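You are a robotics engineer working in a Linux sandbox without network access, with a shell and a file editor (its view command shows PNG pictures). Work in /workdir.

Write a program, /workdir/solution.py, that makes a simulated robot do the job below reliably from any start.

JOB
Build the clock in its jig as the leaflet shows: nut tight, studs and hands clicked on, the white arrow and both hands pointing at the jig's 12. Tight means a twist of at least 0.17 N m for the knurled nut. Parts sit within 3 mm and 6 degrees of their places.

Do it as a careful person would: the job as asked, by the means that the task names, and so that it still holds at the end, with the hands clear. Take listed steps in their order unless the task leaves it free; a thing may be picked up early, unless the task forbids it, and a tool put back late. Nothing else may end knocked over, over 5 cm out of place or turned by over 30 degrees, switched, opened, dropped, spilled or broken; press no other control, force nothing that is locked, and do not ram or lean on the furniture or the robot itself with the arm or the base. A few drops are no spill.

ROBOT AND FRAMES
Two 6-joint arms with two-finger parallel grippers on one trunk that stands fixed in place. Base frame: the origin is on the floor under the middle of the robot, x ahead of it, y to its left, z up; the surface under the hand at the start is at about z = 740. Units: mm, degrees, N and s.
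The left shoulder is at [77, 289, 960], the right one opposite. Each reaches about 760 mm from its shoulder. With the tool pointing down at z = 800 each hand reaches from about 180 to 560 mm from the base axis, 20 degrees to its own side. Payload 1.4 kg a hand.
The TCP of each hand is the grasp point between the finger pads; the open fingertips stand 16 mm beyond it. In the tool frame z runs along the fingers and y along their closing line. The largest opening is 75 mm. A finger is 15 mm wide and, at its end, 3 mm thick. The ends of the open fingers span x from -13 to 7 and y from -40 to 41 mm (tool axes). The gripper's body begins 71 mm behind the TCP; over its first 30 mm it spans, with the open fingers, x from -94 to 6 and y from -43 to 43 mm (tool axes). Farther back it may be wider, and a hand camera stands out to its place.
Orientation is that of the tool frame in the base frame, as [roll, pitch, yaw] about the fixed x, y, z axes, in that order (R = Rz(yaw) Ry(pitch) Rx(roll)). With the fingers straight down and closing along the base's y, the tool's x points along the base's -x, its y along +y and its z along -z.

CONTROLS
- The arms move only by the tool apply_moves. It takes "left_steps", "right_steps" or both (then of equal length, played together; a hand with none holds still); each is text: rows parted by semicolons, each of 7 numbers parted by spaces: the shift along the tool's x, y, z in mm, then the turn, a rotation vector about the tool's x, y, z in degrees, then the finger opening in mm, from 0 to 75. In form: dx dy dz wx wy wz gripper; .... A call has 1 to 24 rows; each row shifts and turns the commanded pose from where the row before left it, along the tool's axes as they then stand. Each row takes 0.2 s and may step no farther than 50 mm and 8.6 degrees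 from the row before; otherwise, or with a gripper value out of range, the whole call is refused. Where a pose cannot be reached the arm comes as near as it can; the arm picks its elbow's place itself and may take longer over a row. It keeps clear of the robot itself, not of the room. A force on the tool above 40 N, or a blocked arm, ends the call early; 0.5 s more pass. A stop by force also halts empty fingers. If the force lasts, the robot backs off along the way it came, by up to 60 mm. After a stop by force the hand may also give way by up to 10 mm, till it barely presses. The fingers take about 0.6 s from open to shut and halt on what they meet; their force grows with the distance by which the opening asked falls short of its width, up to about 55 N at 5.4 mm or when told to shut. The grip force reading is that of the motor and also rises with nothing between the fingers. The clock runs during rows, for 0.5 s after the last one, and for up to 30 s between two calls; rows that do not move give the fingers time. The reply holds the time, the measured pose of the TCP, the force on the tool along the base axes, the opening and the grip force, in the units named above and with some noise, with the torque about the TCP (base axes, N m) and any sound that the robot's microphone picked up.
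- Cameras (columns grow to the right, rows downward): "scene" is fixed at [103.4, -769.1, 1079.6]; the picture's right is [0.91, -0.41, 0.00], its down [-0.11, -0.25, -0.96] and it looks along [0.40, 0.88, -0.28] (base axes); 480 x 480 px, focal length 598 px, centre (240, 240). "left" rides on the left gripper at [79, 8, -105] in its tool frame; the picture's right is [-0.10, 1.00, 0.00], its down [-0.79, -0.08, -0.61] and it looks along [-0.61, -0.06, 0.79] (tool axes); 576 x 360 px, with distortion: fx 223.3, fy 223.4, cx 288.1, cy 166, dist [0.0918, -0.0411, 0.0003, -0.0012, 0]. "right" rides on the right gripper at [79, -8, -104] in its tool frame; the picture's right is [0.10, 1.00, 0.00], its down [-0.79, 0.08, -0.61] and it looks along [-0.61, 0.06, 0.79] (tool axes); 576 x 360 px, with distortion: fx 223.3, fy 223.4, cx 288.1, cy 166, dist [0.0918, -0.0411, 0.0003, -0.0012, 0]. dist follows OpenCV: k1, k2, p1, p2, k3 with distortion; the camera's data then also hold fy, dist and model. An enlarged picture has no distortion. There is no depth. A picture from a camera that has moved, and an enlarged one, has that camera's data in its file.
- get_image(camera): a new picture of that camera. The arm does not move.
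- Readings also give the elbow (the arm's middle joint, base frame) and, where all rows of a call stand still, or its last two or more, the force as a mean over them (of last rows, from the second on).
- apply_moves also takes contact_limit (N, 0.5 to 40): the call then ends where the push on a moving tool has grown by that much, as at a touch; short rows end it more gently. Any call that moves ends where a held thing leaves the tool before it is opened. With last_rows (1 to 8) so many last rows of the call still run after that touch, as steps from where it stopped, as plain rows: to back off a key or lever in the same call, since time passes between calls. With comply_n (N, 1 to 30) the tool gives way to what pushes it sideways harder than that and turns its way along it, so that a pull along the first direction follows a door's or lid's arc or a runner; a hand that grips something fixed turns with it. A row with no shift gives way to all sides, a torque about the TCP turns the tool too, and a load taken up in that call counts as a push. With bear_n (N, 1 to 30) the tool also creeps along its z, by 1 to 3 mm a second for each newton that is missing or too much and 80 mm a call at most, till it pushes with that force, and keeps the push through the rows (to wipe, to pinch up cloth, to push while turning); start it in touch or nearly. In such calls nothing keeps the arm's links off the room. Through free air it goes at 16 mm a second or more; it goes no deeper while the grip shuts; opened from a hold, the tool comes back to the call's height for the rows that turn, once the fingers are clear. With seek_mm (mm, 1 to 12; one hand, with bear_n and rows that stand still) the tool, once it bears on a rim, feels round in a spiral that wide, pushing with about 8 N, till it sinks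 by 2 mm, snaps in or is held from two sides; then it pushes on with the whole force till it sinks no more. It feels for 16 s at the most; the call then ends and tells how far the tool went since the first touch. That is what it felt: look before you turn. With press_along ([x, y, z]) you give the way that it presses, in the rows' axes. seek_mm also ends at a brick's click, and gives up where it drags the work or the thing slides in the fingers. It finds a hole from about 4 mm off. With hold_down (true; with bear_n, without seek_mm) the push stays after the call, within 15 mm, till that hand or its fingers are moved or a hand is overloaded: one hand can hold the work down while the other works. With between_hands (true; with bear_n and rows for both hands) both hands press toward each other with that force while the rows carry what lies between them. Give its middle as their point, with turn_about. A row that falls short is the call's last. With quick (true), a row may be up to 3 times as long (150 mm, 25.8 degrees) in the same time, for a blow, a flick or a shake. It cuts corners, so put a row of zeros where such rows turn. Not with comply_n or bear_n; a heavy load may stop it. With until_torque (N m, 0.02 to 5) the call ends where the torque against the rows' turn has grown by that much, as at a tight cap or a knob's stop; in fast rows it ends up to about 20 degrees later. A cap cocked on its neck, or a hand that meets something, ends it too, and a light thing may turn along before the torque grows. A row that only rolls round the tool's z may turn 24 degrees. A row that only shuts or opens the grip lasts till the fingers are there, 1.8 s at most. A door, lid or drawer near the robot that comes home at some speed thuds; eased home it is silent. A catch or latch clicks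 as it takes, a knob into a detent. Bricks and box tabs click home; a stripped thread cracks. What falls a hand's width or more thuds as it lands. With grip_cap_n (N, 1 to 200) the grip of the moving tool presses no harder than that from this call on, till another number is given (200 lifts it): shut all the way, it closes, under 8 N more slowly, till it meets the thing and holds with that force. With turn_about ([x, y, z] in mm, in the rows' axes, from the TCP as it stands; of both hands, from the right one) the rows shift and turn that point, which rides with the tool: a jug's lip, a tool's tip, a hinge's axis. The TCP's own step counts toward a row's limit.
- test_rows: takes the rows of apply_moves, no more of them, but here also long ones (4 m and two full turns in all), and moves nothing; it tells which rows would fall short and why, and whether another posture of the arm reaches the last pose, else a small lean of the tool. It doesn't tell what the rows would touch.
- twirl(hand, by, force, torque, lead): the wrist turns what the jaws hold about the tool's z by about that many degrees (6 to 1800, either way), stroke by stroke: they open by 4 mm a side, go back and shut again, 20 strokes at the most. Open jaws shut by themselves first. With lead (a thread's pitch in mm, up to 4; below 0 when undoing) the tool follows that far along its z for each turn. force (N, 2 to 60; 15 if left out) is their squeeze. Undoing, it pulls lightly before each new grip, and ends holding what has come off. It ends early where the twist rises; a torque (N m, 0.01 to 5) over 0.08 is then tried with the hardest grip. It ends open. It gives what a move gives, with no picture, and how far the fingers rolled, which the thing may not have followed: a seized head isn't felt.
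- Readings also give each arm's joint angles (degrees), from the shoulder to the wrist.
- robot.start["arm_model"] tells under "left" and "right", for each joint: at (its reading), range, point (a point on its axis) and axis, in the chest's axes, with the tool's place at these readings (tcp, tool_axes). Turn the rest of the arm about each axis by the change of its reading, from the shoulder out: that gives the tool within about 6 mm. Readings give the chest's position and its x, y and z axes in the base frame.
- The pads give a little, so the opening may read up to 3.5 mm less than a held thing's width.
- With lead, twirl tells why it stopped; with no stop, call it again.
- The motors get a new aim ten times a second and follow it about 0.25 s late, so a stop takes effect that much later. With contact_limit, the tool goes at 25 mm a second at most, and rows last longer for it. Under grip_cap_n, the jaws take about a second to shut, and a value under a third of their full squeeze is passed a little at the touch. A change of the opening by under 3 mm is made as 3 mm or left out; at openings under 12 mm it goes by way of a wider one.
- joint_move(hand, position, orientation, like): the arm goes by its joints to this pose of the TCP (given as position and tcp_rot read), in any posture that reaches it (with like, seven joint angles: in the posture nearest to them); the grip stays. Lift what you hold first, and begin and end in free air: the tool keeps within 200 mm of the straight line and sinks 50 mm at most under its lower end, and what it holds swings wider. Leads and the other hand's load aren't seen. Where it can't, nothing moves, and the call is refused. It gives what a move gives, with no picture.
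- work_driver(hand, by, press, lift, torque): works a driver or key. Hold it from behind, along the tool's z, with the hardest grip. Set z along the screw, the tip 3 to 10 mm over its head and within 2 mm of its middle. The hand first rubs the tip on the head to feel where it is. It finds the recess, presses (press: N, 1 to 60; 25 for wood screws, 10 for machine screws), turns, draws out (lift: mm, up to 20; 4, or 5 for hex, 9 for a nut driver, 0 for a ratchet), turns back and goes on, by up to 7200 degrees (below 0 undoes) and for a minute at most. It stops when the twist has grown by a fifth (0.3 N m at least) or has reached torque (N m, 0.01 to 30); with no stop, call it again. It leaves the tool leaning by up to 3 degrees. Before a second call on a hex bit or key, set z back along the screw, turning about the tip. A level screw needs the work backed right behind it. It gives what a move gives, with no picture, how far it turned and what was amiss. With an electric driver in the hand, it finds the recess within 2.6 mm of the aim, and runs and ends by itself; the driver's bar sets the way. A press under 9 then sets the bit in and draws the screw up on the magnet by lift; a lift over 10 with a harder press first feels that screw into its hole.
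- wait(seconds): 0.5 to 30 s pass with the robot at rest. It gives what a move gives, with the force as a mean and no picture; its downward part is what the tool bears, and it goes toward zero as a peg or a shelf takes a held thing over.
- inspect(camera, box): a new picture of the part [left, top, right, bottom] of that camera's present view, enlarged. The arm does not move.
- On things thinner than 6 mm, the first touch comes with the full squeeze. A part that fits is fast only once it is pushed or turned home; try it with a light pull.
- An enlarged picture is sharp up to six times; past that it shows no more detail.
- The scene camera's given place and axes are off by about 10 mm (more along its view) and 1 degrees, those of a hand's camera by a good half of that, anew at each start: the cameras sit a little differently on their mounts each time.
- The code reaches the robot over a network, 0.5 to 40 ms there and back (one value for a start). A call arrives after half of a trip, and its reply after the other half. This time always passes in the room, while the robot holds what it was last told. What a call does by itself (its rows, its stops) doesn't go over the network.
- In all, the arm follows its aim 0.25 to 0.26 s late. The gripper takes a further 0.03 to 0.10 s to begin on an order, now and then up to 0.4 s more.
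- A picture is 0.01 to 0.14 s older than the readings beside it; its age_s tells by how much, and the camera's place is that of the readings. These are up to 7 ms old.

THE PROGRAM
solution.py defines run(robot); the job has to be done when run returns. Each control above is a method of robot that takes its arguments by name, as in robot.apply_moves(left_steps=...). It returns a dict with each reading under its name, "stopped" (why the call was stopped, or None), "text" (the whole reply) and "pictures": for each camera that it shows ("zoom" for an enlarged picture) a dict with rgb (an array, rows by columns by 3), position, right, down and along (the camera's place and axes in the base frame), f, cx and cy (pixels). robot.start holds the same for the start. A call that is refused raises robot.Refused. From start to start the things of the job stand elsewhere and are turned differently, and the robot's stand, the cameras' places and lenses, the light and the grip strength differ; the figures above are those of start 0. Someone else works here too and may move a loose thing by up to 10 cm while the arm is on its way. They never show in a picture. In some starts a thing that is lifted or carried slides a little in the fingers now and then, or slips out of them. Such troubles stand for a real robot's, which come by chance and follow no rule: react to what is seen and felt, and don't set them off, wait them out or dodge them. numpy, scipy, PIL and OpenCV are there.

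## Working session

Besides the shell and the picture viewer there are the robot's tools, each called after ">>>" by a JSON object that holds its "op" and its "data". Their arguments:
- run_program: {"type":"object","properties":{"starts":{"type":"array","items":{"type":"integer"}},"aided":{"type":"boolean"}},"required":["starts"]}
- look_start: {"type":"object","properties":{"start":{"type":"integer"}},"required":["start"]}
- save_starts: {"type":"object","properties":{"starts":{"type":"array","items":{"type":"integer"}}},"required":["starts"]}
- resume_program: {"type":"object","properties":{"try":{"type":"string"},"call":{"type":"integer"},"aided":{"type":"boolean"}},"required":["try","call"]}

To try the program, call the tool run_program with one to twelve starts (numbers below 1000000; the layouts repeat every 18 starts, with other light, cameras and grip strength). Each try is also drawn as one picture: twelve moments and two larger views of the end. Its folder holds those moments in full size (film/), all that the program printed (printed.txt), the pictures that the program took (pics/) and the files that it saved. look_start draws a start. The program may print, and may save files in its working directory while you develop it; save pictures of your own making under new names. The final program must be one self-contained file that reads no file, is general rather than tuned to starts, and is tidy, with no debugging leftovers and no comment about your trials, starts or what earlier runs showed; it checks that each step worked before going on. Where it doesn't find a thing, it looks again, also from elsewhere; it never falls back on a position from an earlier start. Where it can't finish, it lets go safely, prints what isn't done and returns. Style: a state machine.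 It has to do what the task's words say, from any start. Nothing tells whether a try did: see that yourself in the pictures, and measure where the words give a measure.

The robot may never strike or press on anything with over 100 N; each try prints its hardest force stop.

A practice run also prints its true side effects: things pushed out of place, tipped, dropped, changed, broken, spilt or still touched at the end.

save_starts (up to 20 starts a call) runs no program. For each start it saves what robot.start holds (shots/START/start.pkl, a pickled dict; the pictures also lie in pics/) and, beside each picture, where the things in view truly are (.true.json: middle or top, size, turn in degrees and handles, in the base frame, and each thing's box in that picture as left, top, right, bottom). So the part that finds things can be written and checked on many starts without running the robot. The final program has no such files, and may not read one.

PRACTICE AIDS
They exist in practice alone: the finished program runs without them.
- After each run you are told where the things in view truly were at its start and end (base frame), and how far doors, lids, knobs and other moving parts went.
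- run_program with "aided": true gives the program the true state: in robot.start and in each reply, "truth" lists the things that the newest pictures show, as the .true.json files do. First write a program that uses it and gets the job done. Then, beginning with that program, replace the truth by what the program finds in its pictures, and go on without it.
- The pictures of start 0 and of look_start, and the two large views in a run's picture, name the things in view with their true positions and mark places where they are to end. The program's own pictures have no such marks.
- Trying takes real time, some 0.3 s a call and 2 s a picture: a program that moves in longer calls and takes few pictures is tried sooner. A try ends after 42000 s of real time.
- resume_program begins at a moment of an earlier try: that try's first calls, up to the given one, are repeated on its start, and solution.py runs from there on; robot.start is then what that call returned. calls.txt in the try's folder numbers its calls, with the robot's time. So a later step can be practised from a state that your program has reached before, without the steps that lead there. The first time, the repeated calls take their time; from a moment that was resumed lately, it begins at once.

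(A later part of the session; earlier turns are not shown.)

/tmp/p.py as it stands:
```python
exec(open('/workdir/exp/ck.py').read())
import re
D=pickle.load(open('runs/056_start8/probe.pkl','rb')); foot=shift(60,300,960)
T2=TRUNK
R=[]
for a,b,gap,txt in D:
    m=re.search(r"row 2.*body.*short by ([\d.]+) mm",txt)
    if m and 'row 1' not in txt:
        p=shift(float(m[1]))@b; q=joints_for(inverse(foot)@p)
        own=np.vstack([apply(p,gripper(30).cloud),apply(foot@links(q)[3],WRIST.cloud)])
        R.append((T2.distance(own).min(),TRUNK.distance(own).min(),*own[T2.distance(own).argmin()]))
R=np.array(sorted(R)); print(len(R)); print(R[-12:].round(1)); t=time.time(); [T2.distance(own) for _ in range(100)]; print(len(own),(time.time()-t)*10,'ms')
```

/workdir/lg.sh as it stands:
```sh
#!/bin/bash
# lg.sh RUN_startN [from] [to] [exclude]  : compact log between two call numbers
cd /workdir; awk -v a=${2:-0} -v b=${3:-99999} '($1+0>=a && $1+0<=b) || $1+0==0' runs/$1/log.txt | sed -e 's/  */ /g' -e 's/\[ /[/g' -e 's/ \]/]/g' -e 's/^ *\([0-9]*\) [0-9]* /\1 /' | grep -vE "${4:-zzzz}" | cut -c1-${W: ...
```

>>> {"op": "run_program", "data": {"starts": [111,139,137,123,124,125,126,127,128,129,130,131]}}

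```text
start 111: the program ran to its end; ended at 3159 s after 2050 calls; force stops 0; side effects: none; picture: runs/085_start111/film.png
truly, at the start (base frame, mm): clock jig middle [502.0, 118.0, 764.0], turned 83.0 degrees; clock movement middle [532.0, -77.0, 775.0], turned -104.0 degrees; rubber gasket middle [403.0, -310.0, 759.0], turned -90.0 degrees; poured clock face middle [452.0, 440.0, 782.0], turned -78.0 degrees; brass washer middle [338.0, -310.0, 758.0], turned -90.0 degrees; knurled nut middle [558.0, -238.0, 754.0], turned 44.0 degrees; quarter stud middle [267.0, -135.0, 748.0], turned 123.0 degrees; hour stud middle [365.0, -166.0, 759.0], turned -90.0 degrees; hour stud middle [462.0, -220.0, 755.0], turned 136.0 degrees; quarter stud middle [263.0, -262.0, 748.0], turned 178.0 degrees; hour stud middle [399.0, -19.0, 746.0], turned -95.0 degrees; hour stud middle [321.0, -166.0, 759.0], turned -90.0 degrees; quarter stud middle [365.0, -210.0, 759.0], turned -90.0 degrees; hour stud middle [438.0, -264.0, 755.0], turned 23.0 degrees; hour stud middle [330.0, 42.0, 746.0], turned -173.0 degrees; quarter stud middle [435.0, -161.0, 757.0], turned -175.0 degrees
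truly, at the end (base frame, mm): clock jig middle [502.0, 118.0, 764.0], turned 83.0 degrees; clock movement middle [503.0, 119.0, 790.0], turned 83.0 degrees; rubber gasket middle [512.0, 117.0, 780.0], turned -40.0 degrees; poured clock face middle [512.0, 118.0, 785.0], turned 82.0 degrees; brass washer middle [512.0, 118.0, 789.0], turned -30.0 degrees; knurled nut middle [511.0, 118.0, 795.0], turned 82.0 degrees; quarter stud middle [595.0, 106.0, 790.0], turned 174.0 degrees; hour stud middle [461.0, 52.0, 790.0], turned -77.0 degrees; hour stud middle [544.0, 40.0, 790.0], turned -112.0 degrees; quarter stud middle [501.0, 35.0, 790.0], turned 149.0 degrees; hour stud middle [578.0, 66.0, 790.0], turned 149.0 degrees; hour stud middle [446.0, 170.0, 790.0], turned -48.0 degrees; quarter stud middle [524.0, 201.0, 790.0], turned -39.0 degrees; hour stud middle [590.0, 150.0, 790.0], turned -84.0 degrees; hour stud middle [564.0, 184.0, 790.0], turned 114.0 degrees; quarter stud middle [429.0, 130.0, 790.0], turned -142.0 degrees

start 139: the program ran to its end; ended at 2898 s after 1706 calls; force stops 0; side effects: none; picture: runs/085_start139/film.png
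truly, at the start (base frame, mm): clock jig middle [419.0, 174.0, 764.0], turned 176.0 degrees; clock movement middle [411.0, -9.0, 773.0], turned -158.0 degrees; rubber gasket middle [303.0, -260.0, 759.0], turned -90.0 degrees; poured clock face middle [359.0, 504.0, 782.0], turned -75.0 degrees; brass washer middle [238.0, -260.0, 758.0], turned -90.0 degrees; knurled nut middle [426.0, -143.0, 754.0], turned 20.0 degrees; quarter stud middle [173.0, -74.0, 748.0], turned 154.0 degrees; hour stud middle [265.0, -116.0, 759.0], turned -90.0 degrees; hour stud middle [360.0, -162.0, 755.0], turned -13.0 degrees; quarter stud middle [167.0, -232.0, 748.0], turned 111.0 degrees; hour stud middle [315.0, -2.0, 746.0], turned -114.0 degrees; hour stud middle [221.0, -116.0, 759.0], turned -90.0 degrees; quarter stud middle [265.0, -160.0, 759.0], turned -90.0 degrees; hour stud middle [309.0, -204.0, 759.0], turned -90.0 degrees; hour stud middle [235.0, 65.0, 746.0], turned 4.0 degrees; quarter stud middle [333.0, -112.0, 757.0], turned 80.0 degrees
truly, at the end (base frame, mm): clock jig middle [419.0, 174.0, 764.0], turned 176.0 degrees; clock movement middle [419.0, 177.0, 790.0], turned 176.0 degrees; rubber gasket middle [420.0, 184.0, 780.0], turned -31.0 degrees; poured clock face middle [420.0, 185.0, 785.0], turned 179.0 degrees; brass washer middle [420.0, 185.0, 789.0], turned -17.0 degrees; knurled nut middle [419.0, 185.0, 795.0], turned 38.0 degrees; quarter stud middle [422.0, 269.0, 790.0], turned 160.0 degrees; hour stud middle [377.0, 113.0, 790.0], turned -60.0 degrees; hour stud middle [380.0, 258.0, 790.0], turned -173.0 degrees; quarter stud middle [418.0, 101.0, 790.0], turned -80.0 degrees; hour stud middle [464.0, 256.0, 790.0], turned 157.0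 degrees; hour stud middle [348.0, 228.0, 790.0], turned -21.0 degrees; quarter stud middle [504.0, 183.0, 790.0], turned -74.0 degrees; hour stud middle [347.0, 144.0, 790.0], turned -72.0 degrees; hour stud middle [461.0, 111.0, 790.0], turned 78.0 degrees; quarter stud middle [336.0, 187.0, 790.0], turned 111.0 degrees

start 137: the program ran to its end; ended at 2679 s after 2800 calls; force stops 0; side effects: none; picture: runs/085_start137/film.png
truly, at the start (base frame, mm): clock jig middle [418.0, 140.0, 764.0], turned -90.0 degrees; clock movement middle [440.0, -55.0, 777.0], turned -9.0 degrees; rubber gasket middle [313.0, -276.0, 759.0], turned -89.0 degrees; poured clock face middle [369.0, 503.0, 782.0], turned -93.0 degrees; brass washer middle [248.0, -278.0, 758.0], turned -89.0 degrees; knurled nut middle [415.0, -147.0, 754.0], turned -13.0 degrees; quarter stud middle [200.0, -62.0, 757.0], turned -65.0 degrees; hour stud middle [272.0, -133.0, 759.0], turned -89.0 degrees; hour stud middle [317.0, -176.0, 759.0], turned -89.0 degrees; quarter stud middle [193.0, -254.0, 748.0], turned 29.0 degrees; hour stud middle [290.0, -27.0, 746.0], turned 146.0 degrees; hour stud middle [192.0, 46.0, 746.0], turned 169.0 degrees; quarter stud middle [273.0, -177.0, 759.0], turned -89.0 degrees; hour stud middle [318.0, -220.0, 759.0], turned -89.0 degrees; hour stud middle [274.0, 19.0, 746.0], turned -139.0 degrees; quarter stud middle [316.0, -132.0, 759.0], turned -89.0 degrees
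truly, at the end (base frame, mm): clock jig middle [418.0, 140.0, 764.0], turned -90.0 degrees; clock movement middle [416.0, 140.0, 790.0], turned -91.0 degrees; rubber gasket middle [408.0, 140.0, 780.0], turned -17.0 degrees; poured clock face middle [409.0, 140.0, 785.0], turned -89.0 degrees; brass washer middle [408.0, 139.0, 789.0], turned -19.0 degrees; knurled nut middle [408.0, 140.0, 795.0], turned 5.0 degrees; quarter stud middle [325.0, 138.0, 790.0], turned -83.0 degrees; hour stud middle [272.0, -133.0, 759.0], turned -89.0 degrees; hour stud middle [317.0, -176.0, 759.0], turned -89.0 degrees; quarter stud middle [172.0, -222.0, 747.0], turned -112.0 degrees; hour stud middle [290.0, -27.0, 746.0], turned 146.0 degrees; hour stud middle [192.0, 46.0, 746.0], turned 169.0 degrees; quarter stud middle [408.0, 224.0, 790.0], turned -29.0 degrees; hour stud middle [318.0, -220.0, 759.0], turned -89.0 degrees; hour stud middle [274.0, 19.0, 746.0], turned -139.0 degrees; quarter stud middle [410.0, 56.0, 790.0], turned -77.0 degrees

start 123: the program ran to its end; ended at 2489 s after 1562 calls; force stops 0; side effects: none; picture: runs/085_start123/film.png
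truly, at the start (base frame, mm): clock jig middle [468.0, 290.0, 764.0], turned -90.0 degrees; clock movement middle [284.0, 325.0, 768.0], turned -142.0 degrees; rubber gasket middle [359.0, -106.0, 759.0], turned -92.0 degrees; poured clock face middle [441.0, 564.0, 782.0], turned -72.0 degrees; brass washer middle [294.0, -104.0, 758.0], turned -92.0 degrees; knurled nut middle [477.0, -19.0, 754.0], turned 39.0 degrees; quarter stud middle [259.0, 145.0, 748.0], turned -82.0 degrees; hour stud middle [326.0, 39.0, 759.0], turned -92.0 degrees; hour stud middle [422.0, -12.0, 755.0], turned 71.0 degrees; quarter stud middle [279.0, -48.0, 759.0], turned -92.0 degrees; hour stud middle [366.0, 122.0, 746.0], turned 9.0 degrees; hour stud middle [244.0, 26.0, 746.0], turned -171.0 degrees; quarter stud middle [324.0, -5.0, 759.0], turned -92.0 degrees; hour stud middle [392.0, -46.0, 755.0], turned 110.0 degrees; hour stud middle [287.0, 216.0, 746.0], turned 29.0 degrees; quarter stud middle [370.0, 37.0, 759.0], turned -92.0 degrees
truly, at the end (base frame, mm): clock jig middle [468.0, 290.0, 764.0], turned -90.0 degrees; clock movement middle [465.0, 290.0, 790.0], turned -90.0 degrees; rubber gasket middle [457.0, 290.0, 780.0], turned -51.0 degrees; poured clock face middle [457.0, 291.0, 785.0], turned -89.0 degrees; brass washer middle [457.0, 291.0, 789.0], turned 82.0 degrees; knurled nut middle [457.0, 290.0, 795.0], turned 67.0 degrees; quarter stud middle [373.0, 289.0, 790.0], turned -11.0 degrees; hour stud middle [529.0, 335.0, 790.0], turned -40.0 degrees; hour stud middle [501.0, 219.0, 790.0], turned -102.0 degrees; quarter stud middle [541.0, 293.0, 790.0], turned -17.0 degrees; hour stud middle [531.0, 251.0, 790.0], turned -162.0 degrees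; hour stud middle [498.0, 365.0, 790.0], turned -161.0 degrees; quarter stud middle [459.0, 207.0, 790.0], turned -58.0 degrees; hour stud middle [414.0, 363.0, 790.0], turned 118.0 degrees; hour stud middle [386.0, 247.0, 790.0], turned -87.0 degrees; quarter stud middle [455.0, 375.0, 790.0], turned -43.0 degrees

start 124: the program ran to its end; ended at 2515 s after 1558 calls; force stops 0; side effects: none; picture: runs/085_start124/film.png
truly, at the start (base frame, mm): clock jig middle [471.0, 57.0, 764.0], turned 180.0 degrees; clock movement middle [358.0, -423.0, 768.0], turned -74.0 degrees; rubber gasket middle [403.0, -310.0, 759.0], turned -90.0 degrees; poured clock face middle [456.0, 415.0, 782.0], turned -55.0 degrees; brass washer middle [338.0, -310.0, 758.0], turned -90.0 degrees; knurled nut middle [573.0, -209.0, 754.0], turned 103.0 degrees; quarter stud middle [306.0, -41.0, 748.0], turned -27.0 degrees; hour stud middle [365.0, -166.0, 759.0], turned -90.0 degrees; hour stud middle [409.0, -210.0, 759.0], turned -90.0 degrees; quarter stud middle [264.0, -233.0, 748.0], turned -67.0 degrees; hour stud middle [434.0, -91.0, 755.0], turned 141.0 degrees; hour stud middle [278.0, -122.0, 746.0], turned 166.0 degrees; quarter stud middle [365.0, -210.0, 759.0], turned -90.0 degrees; hour stud middle [409.0, -254.0, 759.0], turned -90.0 degrees; hour stud middle [316.0, 116.0, 746.0], turned -145.0 degrees; quarter stud middle [409.0, -166.0, 759.0], turned -90.0 degrees
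truly, at the end (base frame, mm): clock jig middle [471.0, 57.0, 764.0], turned -180.0 degrees; clock movement middle [471.0, 58.0, 790.0], turned 180.0 degrees; rubber gasket middle [470.0, 66.0, 780.0], turned -69.0 degrees; poured clock face middle [471.0, 66.0, 785.0], turned 180.0 degrees; brass washer middle [471.0, 66.0, 789.0], turned 108.0 degrees; knurled nut middle [471.0, 66.0, 795.0], turned 118.0 degrees; quarter stud middle [387.0, 66.0, 790.0], turned -6.0 degrees; hour stud middle [398.0, 24.0, 790.0], turned -71.0 degrees; hour stud middle [429.0, -7.0, 790.0], turned -69.0 degrees; quarter stud middle [472.0, 150.0, 790.0], turned -17.0 degrees; hour stud middle [544.0, 23.0, 790.0], turned 119.0 degrees; hour stud middle [514.0, 138.0, 790.0], turned -88.0 degrees; quarter stud middle [555.0, 65.0, 790.0], turned -48.0 degrees; hour stud middle [399.0, 108.0, 790.0], turned -50.0 degrees; hour stud middle [544.0, 107.0, 790.0], turned -94.0 degrees; quarter stud middle [471.0, -18.0, 790.0], turned -80.0 degrees

start 125: the program ran to its end; ended at 2703 s after 1656 calls; force stops 0; side effects: none; picture: runs/085_start125/film.png
truly, at the start (base frame, mm): clock jig middle [568.0, 190.0, 764.0], turned -90.0 degrees; clock movement middle [378.0, 159.0, 768.0], turned 141.0 degrees; rubber gasket middle [453.0, -210.0, 759.0], turned -90.0 degrees; poured clock face middle [524.0, 526.0, 782.0], turned -44.0 degrees; brass washer middle [388.0, -210.0, 758.0], turned -90.0 degrees; knurled nut middle [633.0, -100.0, 754.0], turned 20.0 degrees; quarter stud middle [310.0, -45.0, 748.0], turned 167.0 degrees; hour stud middle [415.0, -66.0, 759.0], turned -90.0 degrees; hour stud middle [459.0, -110.0, 759.0], turned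 -90.0 degrees; quarter stud middle [330.0, -159.0, 748.0], turned 97.0 degrees; hour stud middle [371.0, -66.0, 759.0], turned -90.0 degrees; quarter stud middle [415.0, -110.0, 759.0], turned -90.0 degrees; hour stud middle [485.0, -155.0, 757.0], turned -90.0 degrees; hour stud middle [436.0, 51.0, 746.0], turned 96.0 degrees; quarter stud middle [495.0, -70.0, 757.0], turned 4.0 degrees; hour stud middle [313.0, 16.0, 746.0], turned 10.0 degrees
truly, at the end (base frame, mm): clock jig middle [568.0, 190.0, 764.0], turned -90.0 degrees; clock movement middle [565.0, 191.0, 790.0], turned -90.0 degrees; rubber gasket middle [557.0, 191.0, 780.0], turned -21.0 degrees; poured clock face middle [558.0, 191.0, 785.0], turned -91.0 degrees; brass washer middle [557.0, 191.0, 789.0], turned -26.0 degrees; knurled nut middle [557.0, 191.0, 795.0], turned 55.0 degrees; quarter stud middle [557.0, 107.0, 790.0], turned -163.0 degrees; hour stud middle [515.0, 118.0, 790.0], turned -66.0 degrees; hour stud middle [631.0, 232.0, 790.0], turned -47.0 degrees; quarter stud middle [642.0, 190.0, 790.0], turned -166.0 degrees; hour stud middle [599.0, 118.0, 790.0], turned 139.0 degrees; hour stud middle [516.0, 264.0, 790.0], turned -50.0 degrees; quarter stud middle [559.0, 275.0, 790.0], turned -50.0 degrees; hour stud middle [630.0, 148.0, 790.0], turned 85.0 degrees; hour stud middle [485.0, 234.0, 790.0], turned -87.0 degrees; quarter stud middle [474.0, 192.0, 790.0], turned 34.0 degrees

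start 126: the program ran to its end; ended at 3240 s after 1926 calls; force stops 0; side effects: none; picture: runs/085_start126/film.png
truly, at the start (base frame, mm): clock jig middle [518.0, 140.0, 764.0], turned -90.0 degrees; clock movement middle [444.0, -337.0, 772.0], turned 74.0 degrees; rubber gasket middle [413.0, -263.0, 759.0], turned -90.0 degrees; poured clock face middle [497.0, 480.0, 782.0], turned -72.0 degrees; brass washer middle [348.0, -262.0, 758.0], turned -90.0 degrees; knurled nut middle [593.0, -168.0, 754.0], turned 44.0 degrees; quarter stud middle [289.0, -68.0, 748.0], turned 93.0 degrees; hour stud middle [377.0, -119.0, 759.0], turned -90.0 degrees; hour stud middle [420.0, -163.0, 759.0], turned -90.0 degrees; quarter stud middle [273.0, -215.0, 748.0], turned -90.0 degrees; hour stud middle [405.0, 12.0, 746.0], turned -23.0 degrees; hour stud middle [281.0, -110.0, 746.0], turned -115.0 degrees; quarter stud middle [376.0, -163.0, 759.0], turned -90.0 degrees; hour stud middle [457.0, -185.0, 755.0], turned -107.0 degrees; hour stud middle [398.0, -35.0, 748.0], turned 133.0 degrees; quarter stud middle [453.0, -126.0, 757.0], turned -123.0 degrees
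truly, at the end (base frame, mm): clock jig middle [518.0, 140.0, 764.0], turned -90.0 degrees; clock movement middle [515.0, 141.0, 790.0], turned -90.0 degrees; rubber gasket middle [508.0, 141.0, 780.0], turned -29.0 degrees; poured clock face middle [507.0, 141.0, 785.0], turned -88.0 degrees; brass washer middle [508.0, 141.0, 789.0], turned -103.0 degrees; quarter stud middle [424.0, 138.0, 790.0], turned -60.0 degrees; hour stud middle [433.0, 180.0, 790.0], turned -58.0 degrees; hour stud middle [546.0, 216.0, 790.0], turned -50.0 degrees; quarter stud middle [504.0, 225.0, 790.0], turned -162.0 degrees; hour stud middle [582.0, 103.0, 790.0], turned -95.0 degrees; hour stud middle [462.0, 212.0, 790.0], turned -127.0 degrees; quarter stud middle [511.0, 58.0, 790.0], turned -54.0 degrees; hour stud middle [578.0, 187.0, 790.0], turned -171.0 degrees; quarter stud middle [591.0, 145.0, 790.0], turned -89.0 degrees; hour stud middle [437.0, 96.0, 790.0], turned -14.0 degrees; hour stud middle [469.0, 67.0, 790.0], turned -69.0 degrees

start 127: the program ran to its end; ended at 1977 s after 1228 calls; force stops 0; side effects: none; picture: runs/085_start127/film.png
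truly, at the start (base frame, mm): clock jig middle [468.0, 240.0, 764.0], turned -90.0 degrees; clock movement middle [483.0, -5.0, 777.0], turned 82.0 degrees; rubber gasket middle [339.0, -152.0, 759.0], turned -93.0 degrees; poured clock face middle [382.0, 567.0, 782.0], turned -63.0 degrees; brass washer middle [274.0, -149.0, 758.0], turned -93.0 degrees; knurled nut middle [494.0, -60.0, 754.0], turned -93.0 degrees; quarter stud middle [225.0, 30.0, 748.0], turned -152.0 degrees; hour stud middle [308.0, -7.0, 759.0], turned -93.0 degrees; hour stud middle [376.0, -73.0, 755.0], turned -114.0 degrees; quarter stud middle [260.0, -93.0, 759.0], turned -93.0 degrees; hour stud middle [406.0, 101.0, 746.0], turned 48.0 degrees; hour stud middle [264.0, -5.0, 759.0], turned -93.0 degrees; quarter stud middle [306.0, -51.0, 759.0], turned -93.0 degrees; hour stud middle [348.0, -97.0, 759.0], turned -93.0 degrees; hour stud middle [265.0, 214.0, 746.0], turned -177.0 degrees; quarter stud middle [386.0, -26.0, 757.0], turned -42.0 degrees
truly, at the end (base frame, mm): clock jig middle [468.0, 240.0, 764.0], turned -90.0 degrees; clock movement middle [465.0, 241.0, 790.0], turned -90.0 degrees; rubber gasket middle [458.0, 241.0, 780.0], turned -67.0 degrees; poured clock face middle [458.0, 241.0, 785.0], turned -90.0 degrees; brass washer middle [458.0, 240.0, 789.0], turned -12.0 degrees; knurled nut middle [457.0, 241.0, 795.0], turned -73.0 degrees; quarter stud middle [458.0, 157.0, 790.0], turned -80.0 degrees; hour stud middle [416.0, 314.0, 790.0], turned -44.0 degrees; hour stud middle [416.0, 168.0, 790.0], turned -99.0 degrees; quarter stud middle [542.0, 241.0, 790.0], turned -24.0 degrees; hour stud middle [531.0, 199.0, 790.0], turned -35.0 degrees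; hour stud middle [385.0, 283.0, 790.0], turned -24.0 degrees; quarter stud middle [374.0, 241.0, 790.0], turned -42.0 degrees; hour stud middle [500.0, 168.0, 790.0], turned -59.0 degrees; hour stud middle [385.0, 199.0, 790.0], turned -125.0 degrees; quarter stud middle [458.0, 325.0, 790.0], turned 5.0 degrees

start 128: the program ran to its end; ended at 3087 s after 1865 calls; force stops 0; side effects: none; picture: runs/085_start128/film.png
truly, at the start (base frame, mm): clock jig middle [618.0, 190.0, 764.0], turned -90.0 degrees; clock movement middle [643.0, -68.0, 777.0], turned 95.0 degrees; rubber gasket middle [501.0, -222.0, 759.0], turned -89.0 degrees; poured clock face middle [565.0, 448.0, 782.0], turned -63.0 degrees; brass washer middle [436.0, -224.0, 758.0], turned -89.0 degrees; knurled nut middle [618.0, -127.0, 754.0], turned -92.0 degrees; quarter stud middle [384.0, 54.0, 748.0], turned 173.0 degrees; hour stud middle [460.0, -79.0, 759.0], turned -89.0 degrees; hour stud middle [541.0, -120.0, 755.0], turned -26.0 degrees; quarter stud middle [376.0, -180.0, 748.0], turned 94.0 degrees; hour stud middle [577.0, 53.0, 746.0], turned 90.0 degrees; hour stud middle [378.0, -85.0, 746.0], turned 168.0 degrees; quarter stud middle [461.0, -123.0, 759.0], turned -89.0 degrees; hour stud middle [506.0, -166.0, 759.0], turned -89.0 degrees; hour stud middle [532.0, 40.0, 746.0], turned 98.0 degrees; quarter stud middle [504.0, -78.0, 759.0], turned -89.0 degrees
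truly, at the end (base frame, mm): clock jig middle [618.0, 190.0, 764.0], turned -90.0 degrees; clock movement middle [615.0, 190.0, 790.0], turned -90.0 degrees; rubber gasket middle [608.0, 190.0, 780.0], turned -38.0 degrees; poured clock face middle [607.0, 191.0, 785.0], turned -91.0 degrees; brass washer middle [607.0, 191.0, 789.0], turned -53.0 degrees; knurled nut middle [607.0, 190.0, 795.0], turned -59.0 degrees; quarter stud middle [523.0, 192.0, 790.0], turned -161.0 degrees; hour stud middle [566.0, 264.0, 790.0], turned -48.0 degrees; hour stud middle [650.0, 263.0, 790.0], turned -124.0 degrees; quarter stud middle [691.0, 189.0, 790.0], turned -126.0 degrees; hour stud middle [533.0, 150.0, 790.0], turned -127.0 degrees; hour stud middle [648.0, 117.0, 790.0], turned 153.0 degrees; quarter stud middle [608.0, 275.0, 790.0], turned -42.0 degrees; hour stud middle [535.0, 234.0, 790.0], turned -51.0 degrees; hour stud middle [679.0, 148.0, 790.0], turned 178.0 degrees; quarter stud middle [605.0, 107.0, 790.0], turned -69.0 degrees

start 129: the program ran to its end; ended at 2734 s after 1644 calls; force stops 0; side effects: none; picture: runs/085_start129/film.png
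truly, at the start (base frame, mm): clock jig middle [502.0, 118.0, 764.0], turned 83.0 degrees; clock movement middle [532.0, -77.0, 775.0], turned -104.0 degrees; rubber gasket middle [403.0, -310.0, 759.0], turned -90.0 degrees; poured clock face middle [452.0, 440.0, 782.0], turned -78.0 degrees; brass washer middle [338.0, -310.0, 758.0], turned -90.0 degrees; knurled nut middle [558.0, -238.0, 754.0], turned 44.0 degrees; quarter stud middle [267.0, -135.0, 748.0], turned 123.0 degrees; hour stud middle [365.0, -166.0, 759.0], turned -90.0 degrees; hour stud middle [462.0, -220.0, 755.0], turned 136.0 degrees; quarter stud middle [263.0, -262.0, 748.0], turned 178.0 degrees; hour stud middle [399.0, -19.0, 746.0], turned -95.0 degrees; hour stud middle [321.0, -166.0, 759.0], turned -90.0 degrees; quarter stud middle [365.0, -210.0, 759.0], turned -90.0 degrees; hour stud middle [438.0, -264.0, 755.0], turned 23.0 degrees; hour stud middle [330.0, 42.0, 746.0], turned -173.0 degrees; quarter stud middle [435.0, -161.0, 757.0], turned -175.0 degrees
truly, at the end (base frame, mm): clock jig middle [502.0, 118.0, 764.0], turned 82.0 degrees; clock movement middle [504.0, 119.0, 790.0], turned 83.0 degrees; rubber gasket middle [512.0, 117.0, 780.0], turned -31.0 degrees; poured clock face middle [512.0, 118.0, 785.0], turned 83.0 degrees; brass washer middle [511.0, 118.0, 789.0], turned 12.0 degrees; knurled nut middle [512.0, 118.0, 795.0], turned 70.0 degrees; quarter stud middle [523.0, 201.0, 790.0], turned 175.0 degrees; hour stud middle [435.0, 85.0, 790.0], turned -66.0 degrees; hour stud middle [545.0, 40.0, 790.0], turned -142.0 degrees; quarter stud middle [596.0, 107.0, 790.0], turned -129.0 degrees; hour stud middle [590.0, 150.0, 790.0], turned 140.0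 degrees; hour stud middle [445.0, 168.0, 790.0], turned -49.0 degrees; quarter stud middle [502.0, 34.0, 790.0], turned -77.0 degrees; hour stud middle [579.0, 67.0, 790.0], turned -160.0 degrees; hour stud middle [563.0, 184.0, 790.0], turned 84.0 degrees; quarter stud middle [429.0, 128.0, 790.0], turned -143.0 degrees

start 130: the program ran to its end; ended at 2443 s after 1468 calls; force stops 0; side effects: none; picture: runs/085_start130/film.png
truly, at the start (base frame, mm): clock jig middle [416.0, 202.0, 764.0], turned 103.0 degrees; clock movement middle [423.0, -307.0, 768.0], turned 62.0 degrees; rubber gasket middle [353.0, -210.0, 759.0], turned -90.0 degrees; poured clock face middle [411.0, 512.0, 782.0], turned -64.0 degrees; brass washer middle [288.0, -210.0, 758.0], turned -90.0 degrees; knurled nut middle [471.0, -123.0, 754.0], turned 25.0 degrees; quarter stud middle [260.0, 39.0, 748.0], turned 84.0 degrees; hour stud middle [315.0, -66.0, 759.0], turned -90.0 degrees; hour stud middle [401.0, -136.0, 755.0], turned 83.0 degrees; quarter stud middle [271.0, -154.0, 759.0], turned -90.0 degrees; hour stud middle [361.0, 41.0, 746.0], turned -86.0 degrees; hour stud middle [224.0, -24.0, 746.0], turned 43.0 degrees; quarter stud middle [315.0, -110.0, 759.0], turned -90.0 degrees; hour stud middle [359.0, -154.0, 759.0], turned -90.0 degrees; hour stud middle [314.0, 10.0, 755.0], turned 50.0 degrees; quarter stud middle [390.0, -82.0, 757.0], turned 50.0 degrees
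truly, at the end (base frame, mm): clock jig middle [416.0, 202.0, 764.0], turned 103.0 degrees; clock movement middle [417.0, 202.0, 790.0], turned 103.0 degrees; rubber gasket middle [425.0, 204.0, 780.0], turned -53.0 degrees; poured clock face middle [425.0, 204.0, 785.0], turned 105.0 degrees; brass washer middle [426.0, 204.0, 789.0], turned -66.0 degrees; knurled nut middle [425.0, 204.0, 795.0], turned 78.0 degrees; quarter stud middle [447.0, 123.0, 790.0], turned 129.0 degrees; hour stud middle [447.0, 285.0, 790.0], turned -35.0 degrees; hour stud middle [506.0, 182.0, 790.0], turned 129.0 degrees; quarter stud middle [404.0, 285.0, 790.0], turned -27.0 degrees; hour stud middle [485.0, 263.0, 790.0], turned 162.0 degrees; hour stud middle [366.0, 264.0, 790.0], turned 48.0 degrees; quarter stud middle [344.0, 183.0, 790.0], turned -54.0 degrees; hour stud middle [403.0, 123.0, 790.0], turned -68.0 degrees; hour stud middle [366.0, 145.0, 790.0], turned -118.0 degrees; quarter stud middle [507.0, 226.0, 790.0], turned 85.0 degrees

start 131: the program ran to its end; ended at 3901 s after 2281 calls; force stops 0; side effects: none; picture: runs/085_start131/film.png
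truly, at the start (base frame, mm): clock jig middle [618.0, 190.0, 764.0], turned -90.0 degrees; clock movement middle [542.0, -349.0, 768.0], turned 165.0 degrees; rubber gasket middle [503.0, -210.0, 759.0], turned -90.0 degrees; poured clock face middle [544.0, 514.0, 782.0], turned -55.0 degrees; brass washer middle [438.0, -210.0, 758.0], turned -90.0 degrees; knurled nut middle [621.0, -121.0, 754.0], turned -31.0 degrees; quarter stud middle [370.0, -28.0, 748.0], turned -65.0 degrees; hour stud middle [465.0, -66.0, 759.0], turned -90.0 degrees; hour stud middle [544.0, -122.0, 755.0], turned -175.0 degrees; quarter stud middle [378.0, -169.0, 748.0], turned 176.0 degrees; hour stud middle [446.0, 109.0, 746.0], turned -171.0 degrees; hour stud middle [362.0, -66.0, 746.0], turned -92.0 degrees; quarter stud middle [465.0, -110.0, 759.0], turned -90.0 degrees; hour stud middle [509.0, -154.0, 759.0], turned -90.0 degrees; hour stud middle [482.0, 52.0, 746.0], turned -68.0 degrees; quarter stud middle [509.0, -66.0, 759.0], turned -90.0 degrees
truly, at the end (base frame, mm): clock jig middle [618.0, 190.0, 764.0], turned -90.0 degrees; clock movement middle [615.0, 191.0, 790.0], turned -90.0 degrees; rubber gasket middle [607.0, 190.0, 780.0], turned -35.0 degrees; poured clock face middle [606.0, 191.0, 785.0], turned -92.0 degrees; brass washer middle [606.0, 191.0, 789.0], turned 140.0 degrees; knurled nut middle [607.0, 191.0, 795.0], turned -19.0 degrees; quarter stud middle [690.0, 189.0, 790.0], turned 54.0 degrees; hour stud middle [562.0, 120.0, 790.0], turned -70.0 degrees; hour stud middle [646.0, 117.0, 790.0], turned 139.0 degrees; quarter stud middle [604.0, 107.0, 790.0], turned -155.0 degrees; hour stud middle [535.0, 235.0, 790.0], turned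 141.0 degrees; hour stud middle [678.0, 147.0, 790.0], turned 100.0 degrees; quarter stud middle [609.0, 275.0, 790.0], turned -49.0 degrees; hour stud middle [566.0, 265.0, 790.0], turned -33.0 degrees; hour stud middle [680.0, 231.0, 790.0], turned -101.0 degrees; hour stud middle [532.0, 151.0, 790.0], turned -115.0 degrees
```

```bash
cd /workdir; grep -E "PRINT|Traceback" runs/085_start*/log.txt | cut -c6-170
```

```text
085_start111/log.txt: 381   352 PRINT Trying again: something is in the way of the left hand.
085_start111/log.txt: 388   368 PRINT MOVEMENT: something is in the way of the left hand.
085_start111/log.txt:2050  3159 PRINT The clock is built.
085_start123/log.txt:1562  2489 PRINT The clock is built.
085_start124/log.txt:1558  2515 PRINT The clock is built.
085_start125/log.txt:1168  1870 PRINT Trying again: the hour stud has moved.
085_start125/log.txt:1656  2703 PRINT The clock is built.
085_start126/log.txt: 335   349 PRINT Trying again: the fingers missed the movement.
085_start126/log.txt:1926  3240 PRINT The clock is built.
085_start127/log.txt:1228  1977 PRINT The clock is built.
085_start128/log.txt: 216   197 PRINT Trying again: the movement has moved.
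085_start128/log.txt: 424   582 PRINT FACE: the face does not go onto the shaft.
085_start128/log.txt:1753  2942 PRINT Trying again: the fingers missed the minute hand.
085_start128/log.txt:1865  3087 PRINT The clock is built.
085_start129/log.txt: 580   742 PRINT Trying again: the washer has moved.
085_start129/log.txt:1248  2044 PRINT Trying again: the hour stud has moved.
085_start129/log.txt:1644  2734 PRINT The clock is built.
085_start130/log.txt: 466   652 PRINT Trying again: the left arm was stopped: stopped in row 4 (left hand): the held thing left the tool; the commanded pose is now t
085_start130/log.txt:1468  2443 PRINT The clock is built.
085_start131/log.txt: 694  1120 PRINT TIGHTEN: something is in the way of the left hand.
085_start131/log.txt:1366  2258 PRINT Trying again: the quarter stud does not find its place on the face.
085_start131/log.txt:1928  3320 PRINT Trying again: the right arm was stopped: stopped in row 17 (right hand): the held thing left the tool; the commanded pose is no
085_start131/log.txt:2281  3901 PRINT The clock is built.
085_start137/log.txt: 785  1272 PRINT Trying again: the quarter stud has turned too far between the fingers.
085_start137/log.txt:1020  1492 PRINT QUARTER_STUDS: no loose quarter stud is to be seen.
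085_start137/log.txt:1810  2049 PRINT QUARTER_STUDS: no grasp brings the quarter stud to its place.
085_start137/log.txt:2792  2664 PRINT QUARTER_STUDS: no grasp brings the quarter stud to its place.
085_start137/log.txt:2800  2679 PRINT Not done: not all quarter studs are clicked on; not all hour studs are clicked on; the hour hand is not clicked on; the minute 
085_start139/log.txt:1706  2898 PRINT The clock is built.
```

```bash
cd /workdir && W=170 ./lg.sh 085_start137 762 812 "checkpoint|see refit"; echo ...; W=170 ./lg.sh 085_start137 813 1200 "checkpoint|see refit|see " | head -30
```

```text
763 reach r [-0.3 -0.1 0.1] F [-0.4 1.1 -0.3] gap 14.0
764 LOWER 4.6 r [-0.1 -0.6 3.] F [-0.5 -0.2 3.] gap 14.0
765 see look QUARTER_STUD 0.62/0.61 [316.2 145. 794.2] yaw -169.2 lean 1.8
765 held vs plan [5.6 -0.1 3.2] [-0.3 3.9 -0.2]
766 SEEN [0.3 -0.2 4.] 
767 stir r [-0.3 -0.8 -0.4] F [-0.3 0.3 1.6] gap 14.0
768 see look QUARTER_STUD 0.63/0.61 [315.8 144.8 794.7] yaw -168.8 lean 2.8
768 held vs plan [5.8 -0.1 2.4] [-0.3 5. -0.2]
769 SEEN [0.4 -0.4 4.7] 
769 FELT quarter stud False
771 reach r [0. -1.6 -1.5] F [-0.7 -0.6 0.4] gap 14.0
772 see look QUARTER_STUD 0.55/0.61 [315.9 144.2 806.4] yaw -169.1 lean 0.1
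772 held vs plan [5.4 -0.1 2.8] [-0.1 2.2 -0.]
774 reach r [-0.6 -0.3 0.4] F [0.7 0.9 0.] gap 14.0
775 LOWER 5.3 r [-1. -0.7 3.7] F [-0.2 0.9 3.] gap 14.0
776 see look QUARTER_STUD 0.60/0.60 [315.5 144.2 795.2] yaw -169.1 lean 1.7
776 held vs plan [5.6 0. 2.5] [-0.1 3.9 -0.1]
777 SEEN [0.9 0.5 4.7] 
778 stir r [0. -1. -0.6] F [-0.1 0.2 2.] gap 14.0
779 see look QUARTER_STUD 0.59/0.59 [316.3 143.7 795.] yaw -169.0 lean 3.3
779 held vs plan [5.8 0.1 2.] [-0.2 5.5 -0.1]
780 SEEN [-0.2 0.3 5.1] 
780 FELT quarter stud False
782 reach r [0.4 1.2 2.5] F [0.5 2.3 -0.9] gap 14.0
783 see look QUARTER_STUD 0.49/0.61 [316. 146.3 810.2] yaw -169.2 lean 1.3
784 see look QUARTER_STUD 0.80/0.63 [312.2 147.6 809.8] yaw -156.2 lean 51.3
784 held vs plan [1.2 0.1 1.6] [-0.2 -49.1 -0.]
785 PRINT Trying again: the quarter stud has turned too far between the fingers.
790 see look QUARTER_STUD 0.58/0.61 [215.7 -268.3 780.7] yaw 1.7 lean 0.8
790 held vs plan [5.2 -0.1 2.4] [-0.1 1.3 -0.]
791 reach r [-0.7 -0.9 1.] F [0. 0.1 1.1] gap 14.0
792 LOWER 9.6 r [9.2 1.4 7.6] F [5.6 -3.4 19.4] gap 14.3
794 opening 30 r [203.5 -252.8 773.7] F [0.82 -0.62 0.48] gap 30.4
795 plan quarter stud [197.4 -248.1 754.1] y0 l0 r@[197. -248. 754.] h-29 t-5 > r@[317. 144. 788.] h-49 t-5 face
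798 recognise quarter stud False 0.29/0.11/1.00 [209.3 -238.6 756.9] y-178 l90.0
801 recognise quarter stud False 0.28/0.15/1.00 [195.9 -230.3 757.] y-178 l90.0
...
847 plan quarter stud [187.4 -52.8 745.1] y-49 l15 r@[187. -53. 745.] h-49 t-25 > r@[317. 144. 788.] h-49 t-10 face
850 recognise quarter stud True 0.72/0.59/0.83 [192.7 -56.9 754.1] y-1 l0.0
850 plan quarter stud [192.7 -56.9 754.1] y-1 l0 l@[193. -57. 754.] h-21 t-5 > l@[317. 144. 788.] h-39 t-5 face
850 LEG quarter stud l0 l@[193. -57. 754.] h-21 t-5 > l@[317. 144. 788.] h-39 t-5 face
851 opening 30 l [230.5 470.5 985.1] F [0. 0.23 0.11] gap 30.4
858 reach l [-0.8 0.1 -1.5] F [-1.5 0. -0.5] gap 30.4
860 reach l [0.3 1.2 -0.9] F [-1. 1.7 0.2] gap 30.4
862 opening 0 l [194.5 -56. 772.9] F [0.03 -0.19 -0.04] gap 15.4
863 opening 0 l [194.4 -56.1 772.9] F [0.18 -0.37 0.2] gap 14.3
867 reach l [-1.2 0.3 -1.] F [-0.7 0.5 0.4] gap 14.3
868 held vs plan [-0.5 0. -0.5] [0.1 -0.9 0.1]
871 reach l [-0.5 1.3 -0.1] F [-0.2 0. 0.2] gap 14.3
872 LOWER 4.1 l [-0.9 1.7 2.6] F [-0.6 0.8 4.6] gap 14.3
873 held vs plan [-0.4 -0.1 -0.4] [0.2 2. 0.2]
874 SEEN [1.6 -1.8 3.7] 
875 stir l [1.9 -0.2 -3.7] F [3. -2.3 1.4] gap 14.3
876 held vs plan [-0.6 -0.1 -0.6] [0.2 1. 0.2]
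877 SEEN [-0.7 0.4 -0.4] 
877 FELT quarter stud True
878 settle press [0 0 -7] l [1.2 0. -2.] F [-0.6 0.3 5.5] gap 14.3
879 settle press [0 0 -11] l [1.4 0.2 -2.5] F [-1.3 0.5 8.] gap 14.3
880 settle press [0 0 -15] l [0.8 -0.8 -4.] F [0.5 -1. 11.2] gap 14.3
881 >> apply_moves heard: snap
881 settle press [0 0 -19] l [1.4 -0.7 -4.4] F [0.4 -1.7 14.3] gap 14.3
884 opening 30 l [315.8 144. 807.1] F [-1.11 0.62 -0.13] gap 29.4
1020 PRINT QUARTER_STUDS: no loose quarter stud is to be seen.
1022 opening 75 l [371.7 462.1 945.2] F [0.25 0.38 -0.02] gap 74.9
1027 opening 75 r [229.6 -468.3 989.9] F [0.14 -0.02 -0.08] gap 74.9
1062 recognise minute hand True 0.86/0.84/1.00 [370.8 -274.8 756.8] y2 l0.0
1079 recognise hour hand True 0.85/0.72/0.81 [369.6 -223.2 756.9] y2 l0.0
```

```bash
cd /workdir && ls && cat build.sh && wc -l src/*.py && ls runs | tail -15
```

```text
__pycache__
build.sh
exp
last.sh
lg.sh
mont.py
old
pics
runs
shots
sm.sh
solution.py
src
start0
view
#!/bin/bash
# build.sh final | build.sh exp/file.py [checkpoint]
cd /workdir
for p in $(cat src/ORDER); do cat src/$p.py; done > solution.py
if [ "$1" != final ]; then cat src/dev.py >> solution.py; echo "RESUME='${2:+/workdir/$2}'" >> solution.py; cat exp/h.py $1 >> solution.py; fi
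python3 -m py_compile solution.py && (python3 -m pyflakes solution.py 2>/dev/null; wc -l solution.py)
   300 src/arm.py
    51 src/calib.py
   241 src/cell.py
    74 src/dev.py
   258 src/face.py
   122 src/geo.py
   401 src/grip.py
   192 src/job.py
    54 src/kin.py
   108 src/models.py
   232 src/parts.py
   164 src/plan.py
    96 src/solid.py
   232 src/vision.py
  2525 total
082_start121
083_start121
084_start121
085_start111
085_start123
085_start124
085_start125
085_start126
085_start127
085_start128
085_start129
085_start130
085_start131
085_start137
085_start139
```

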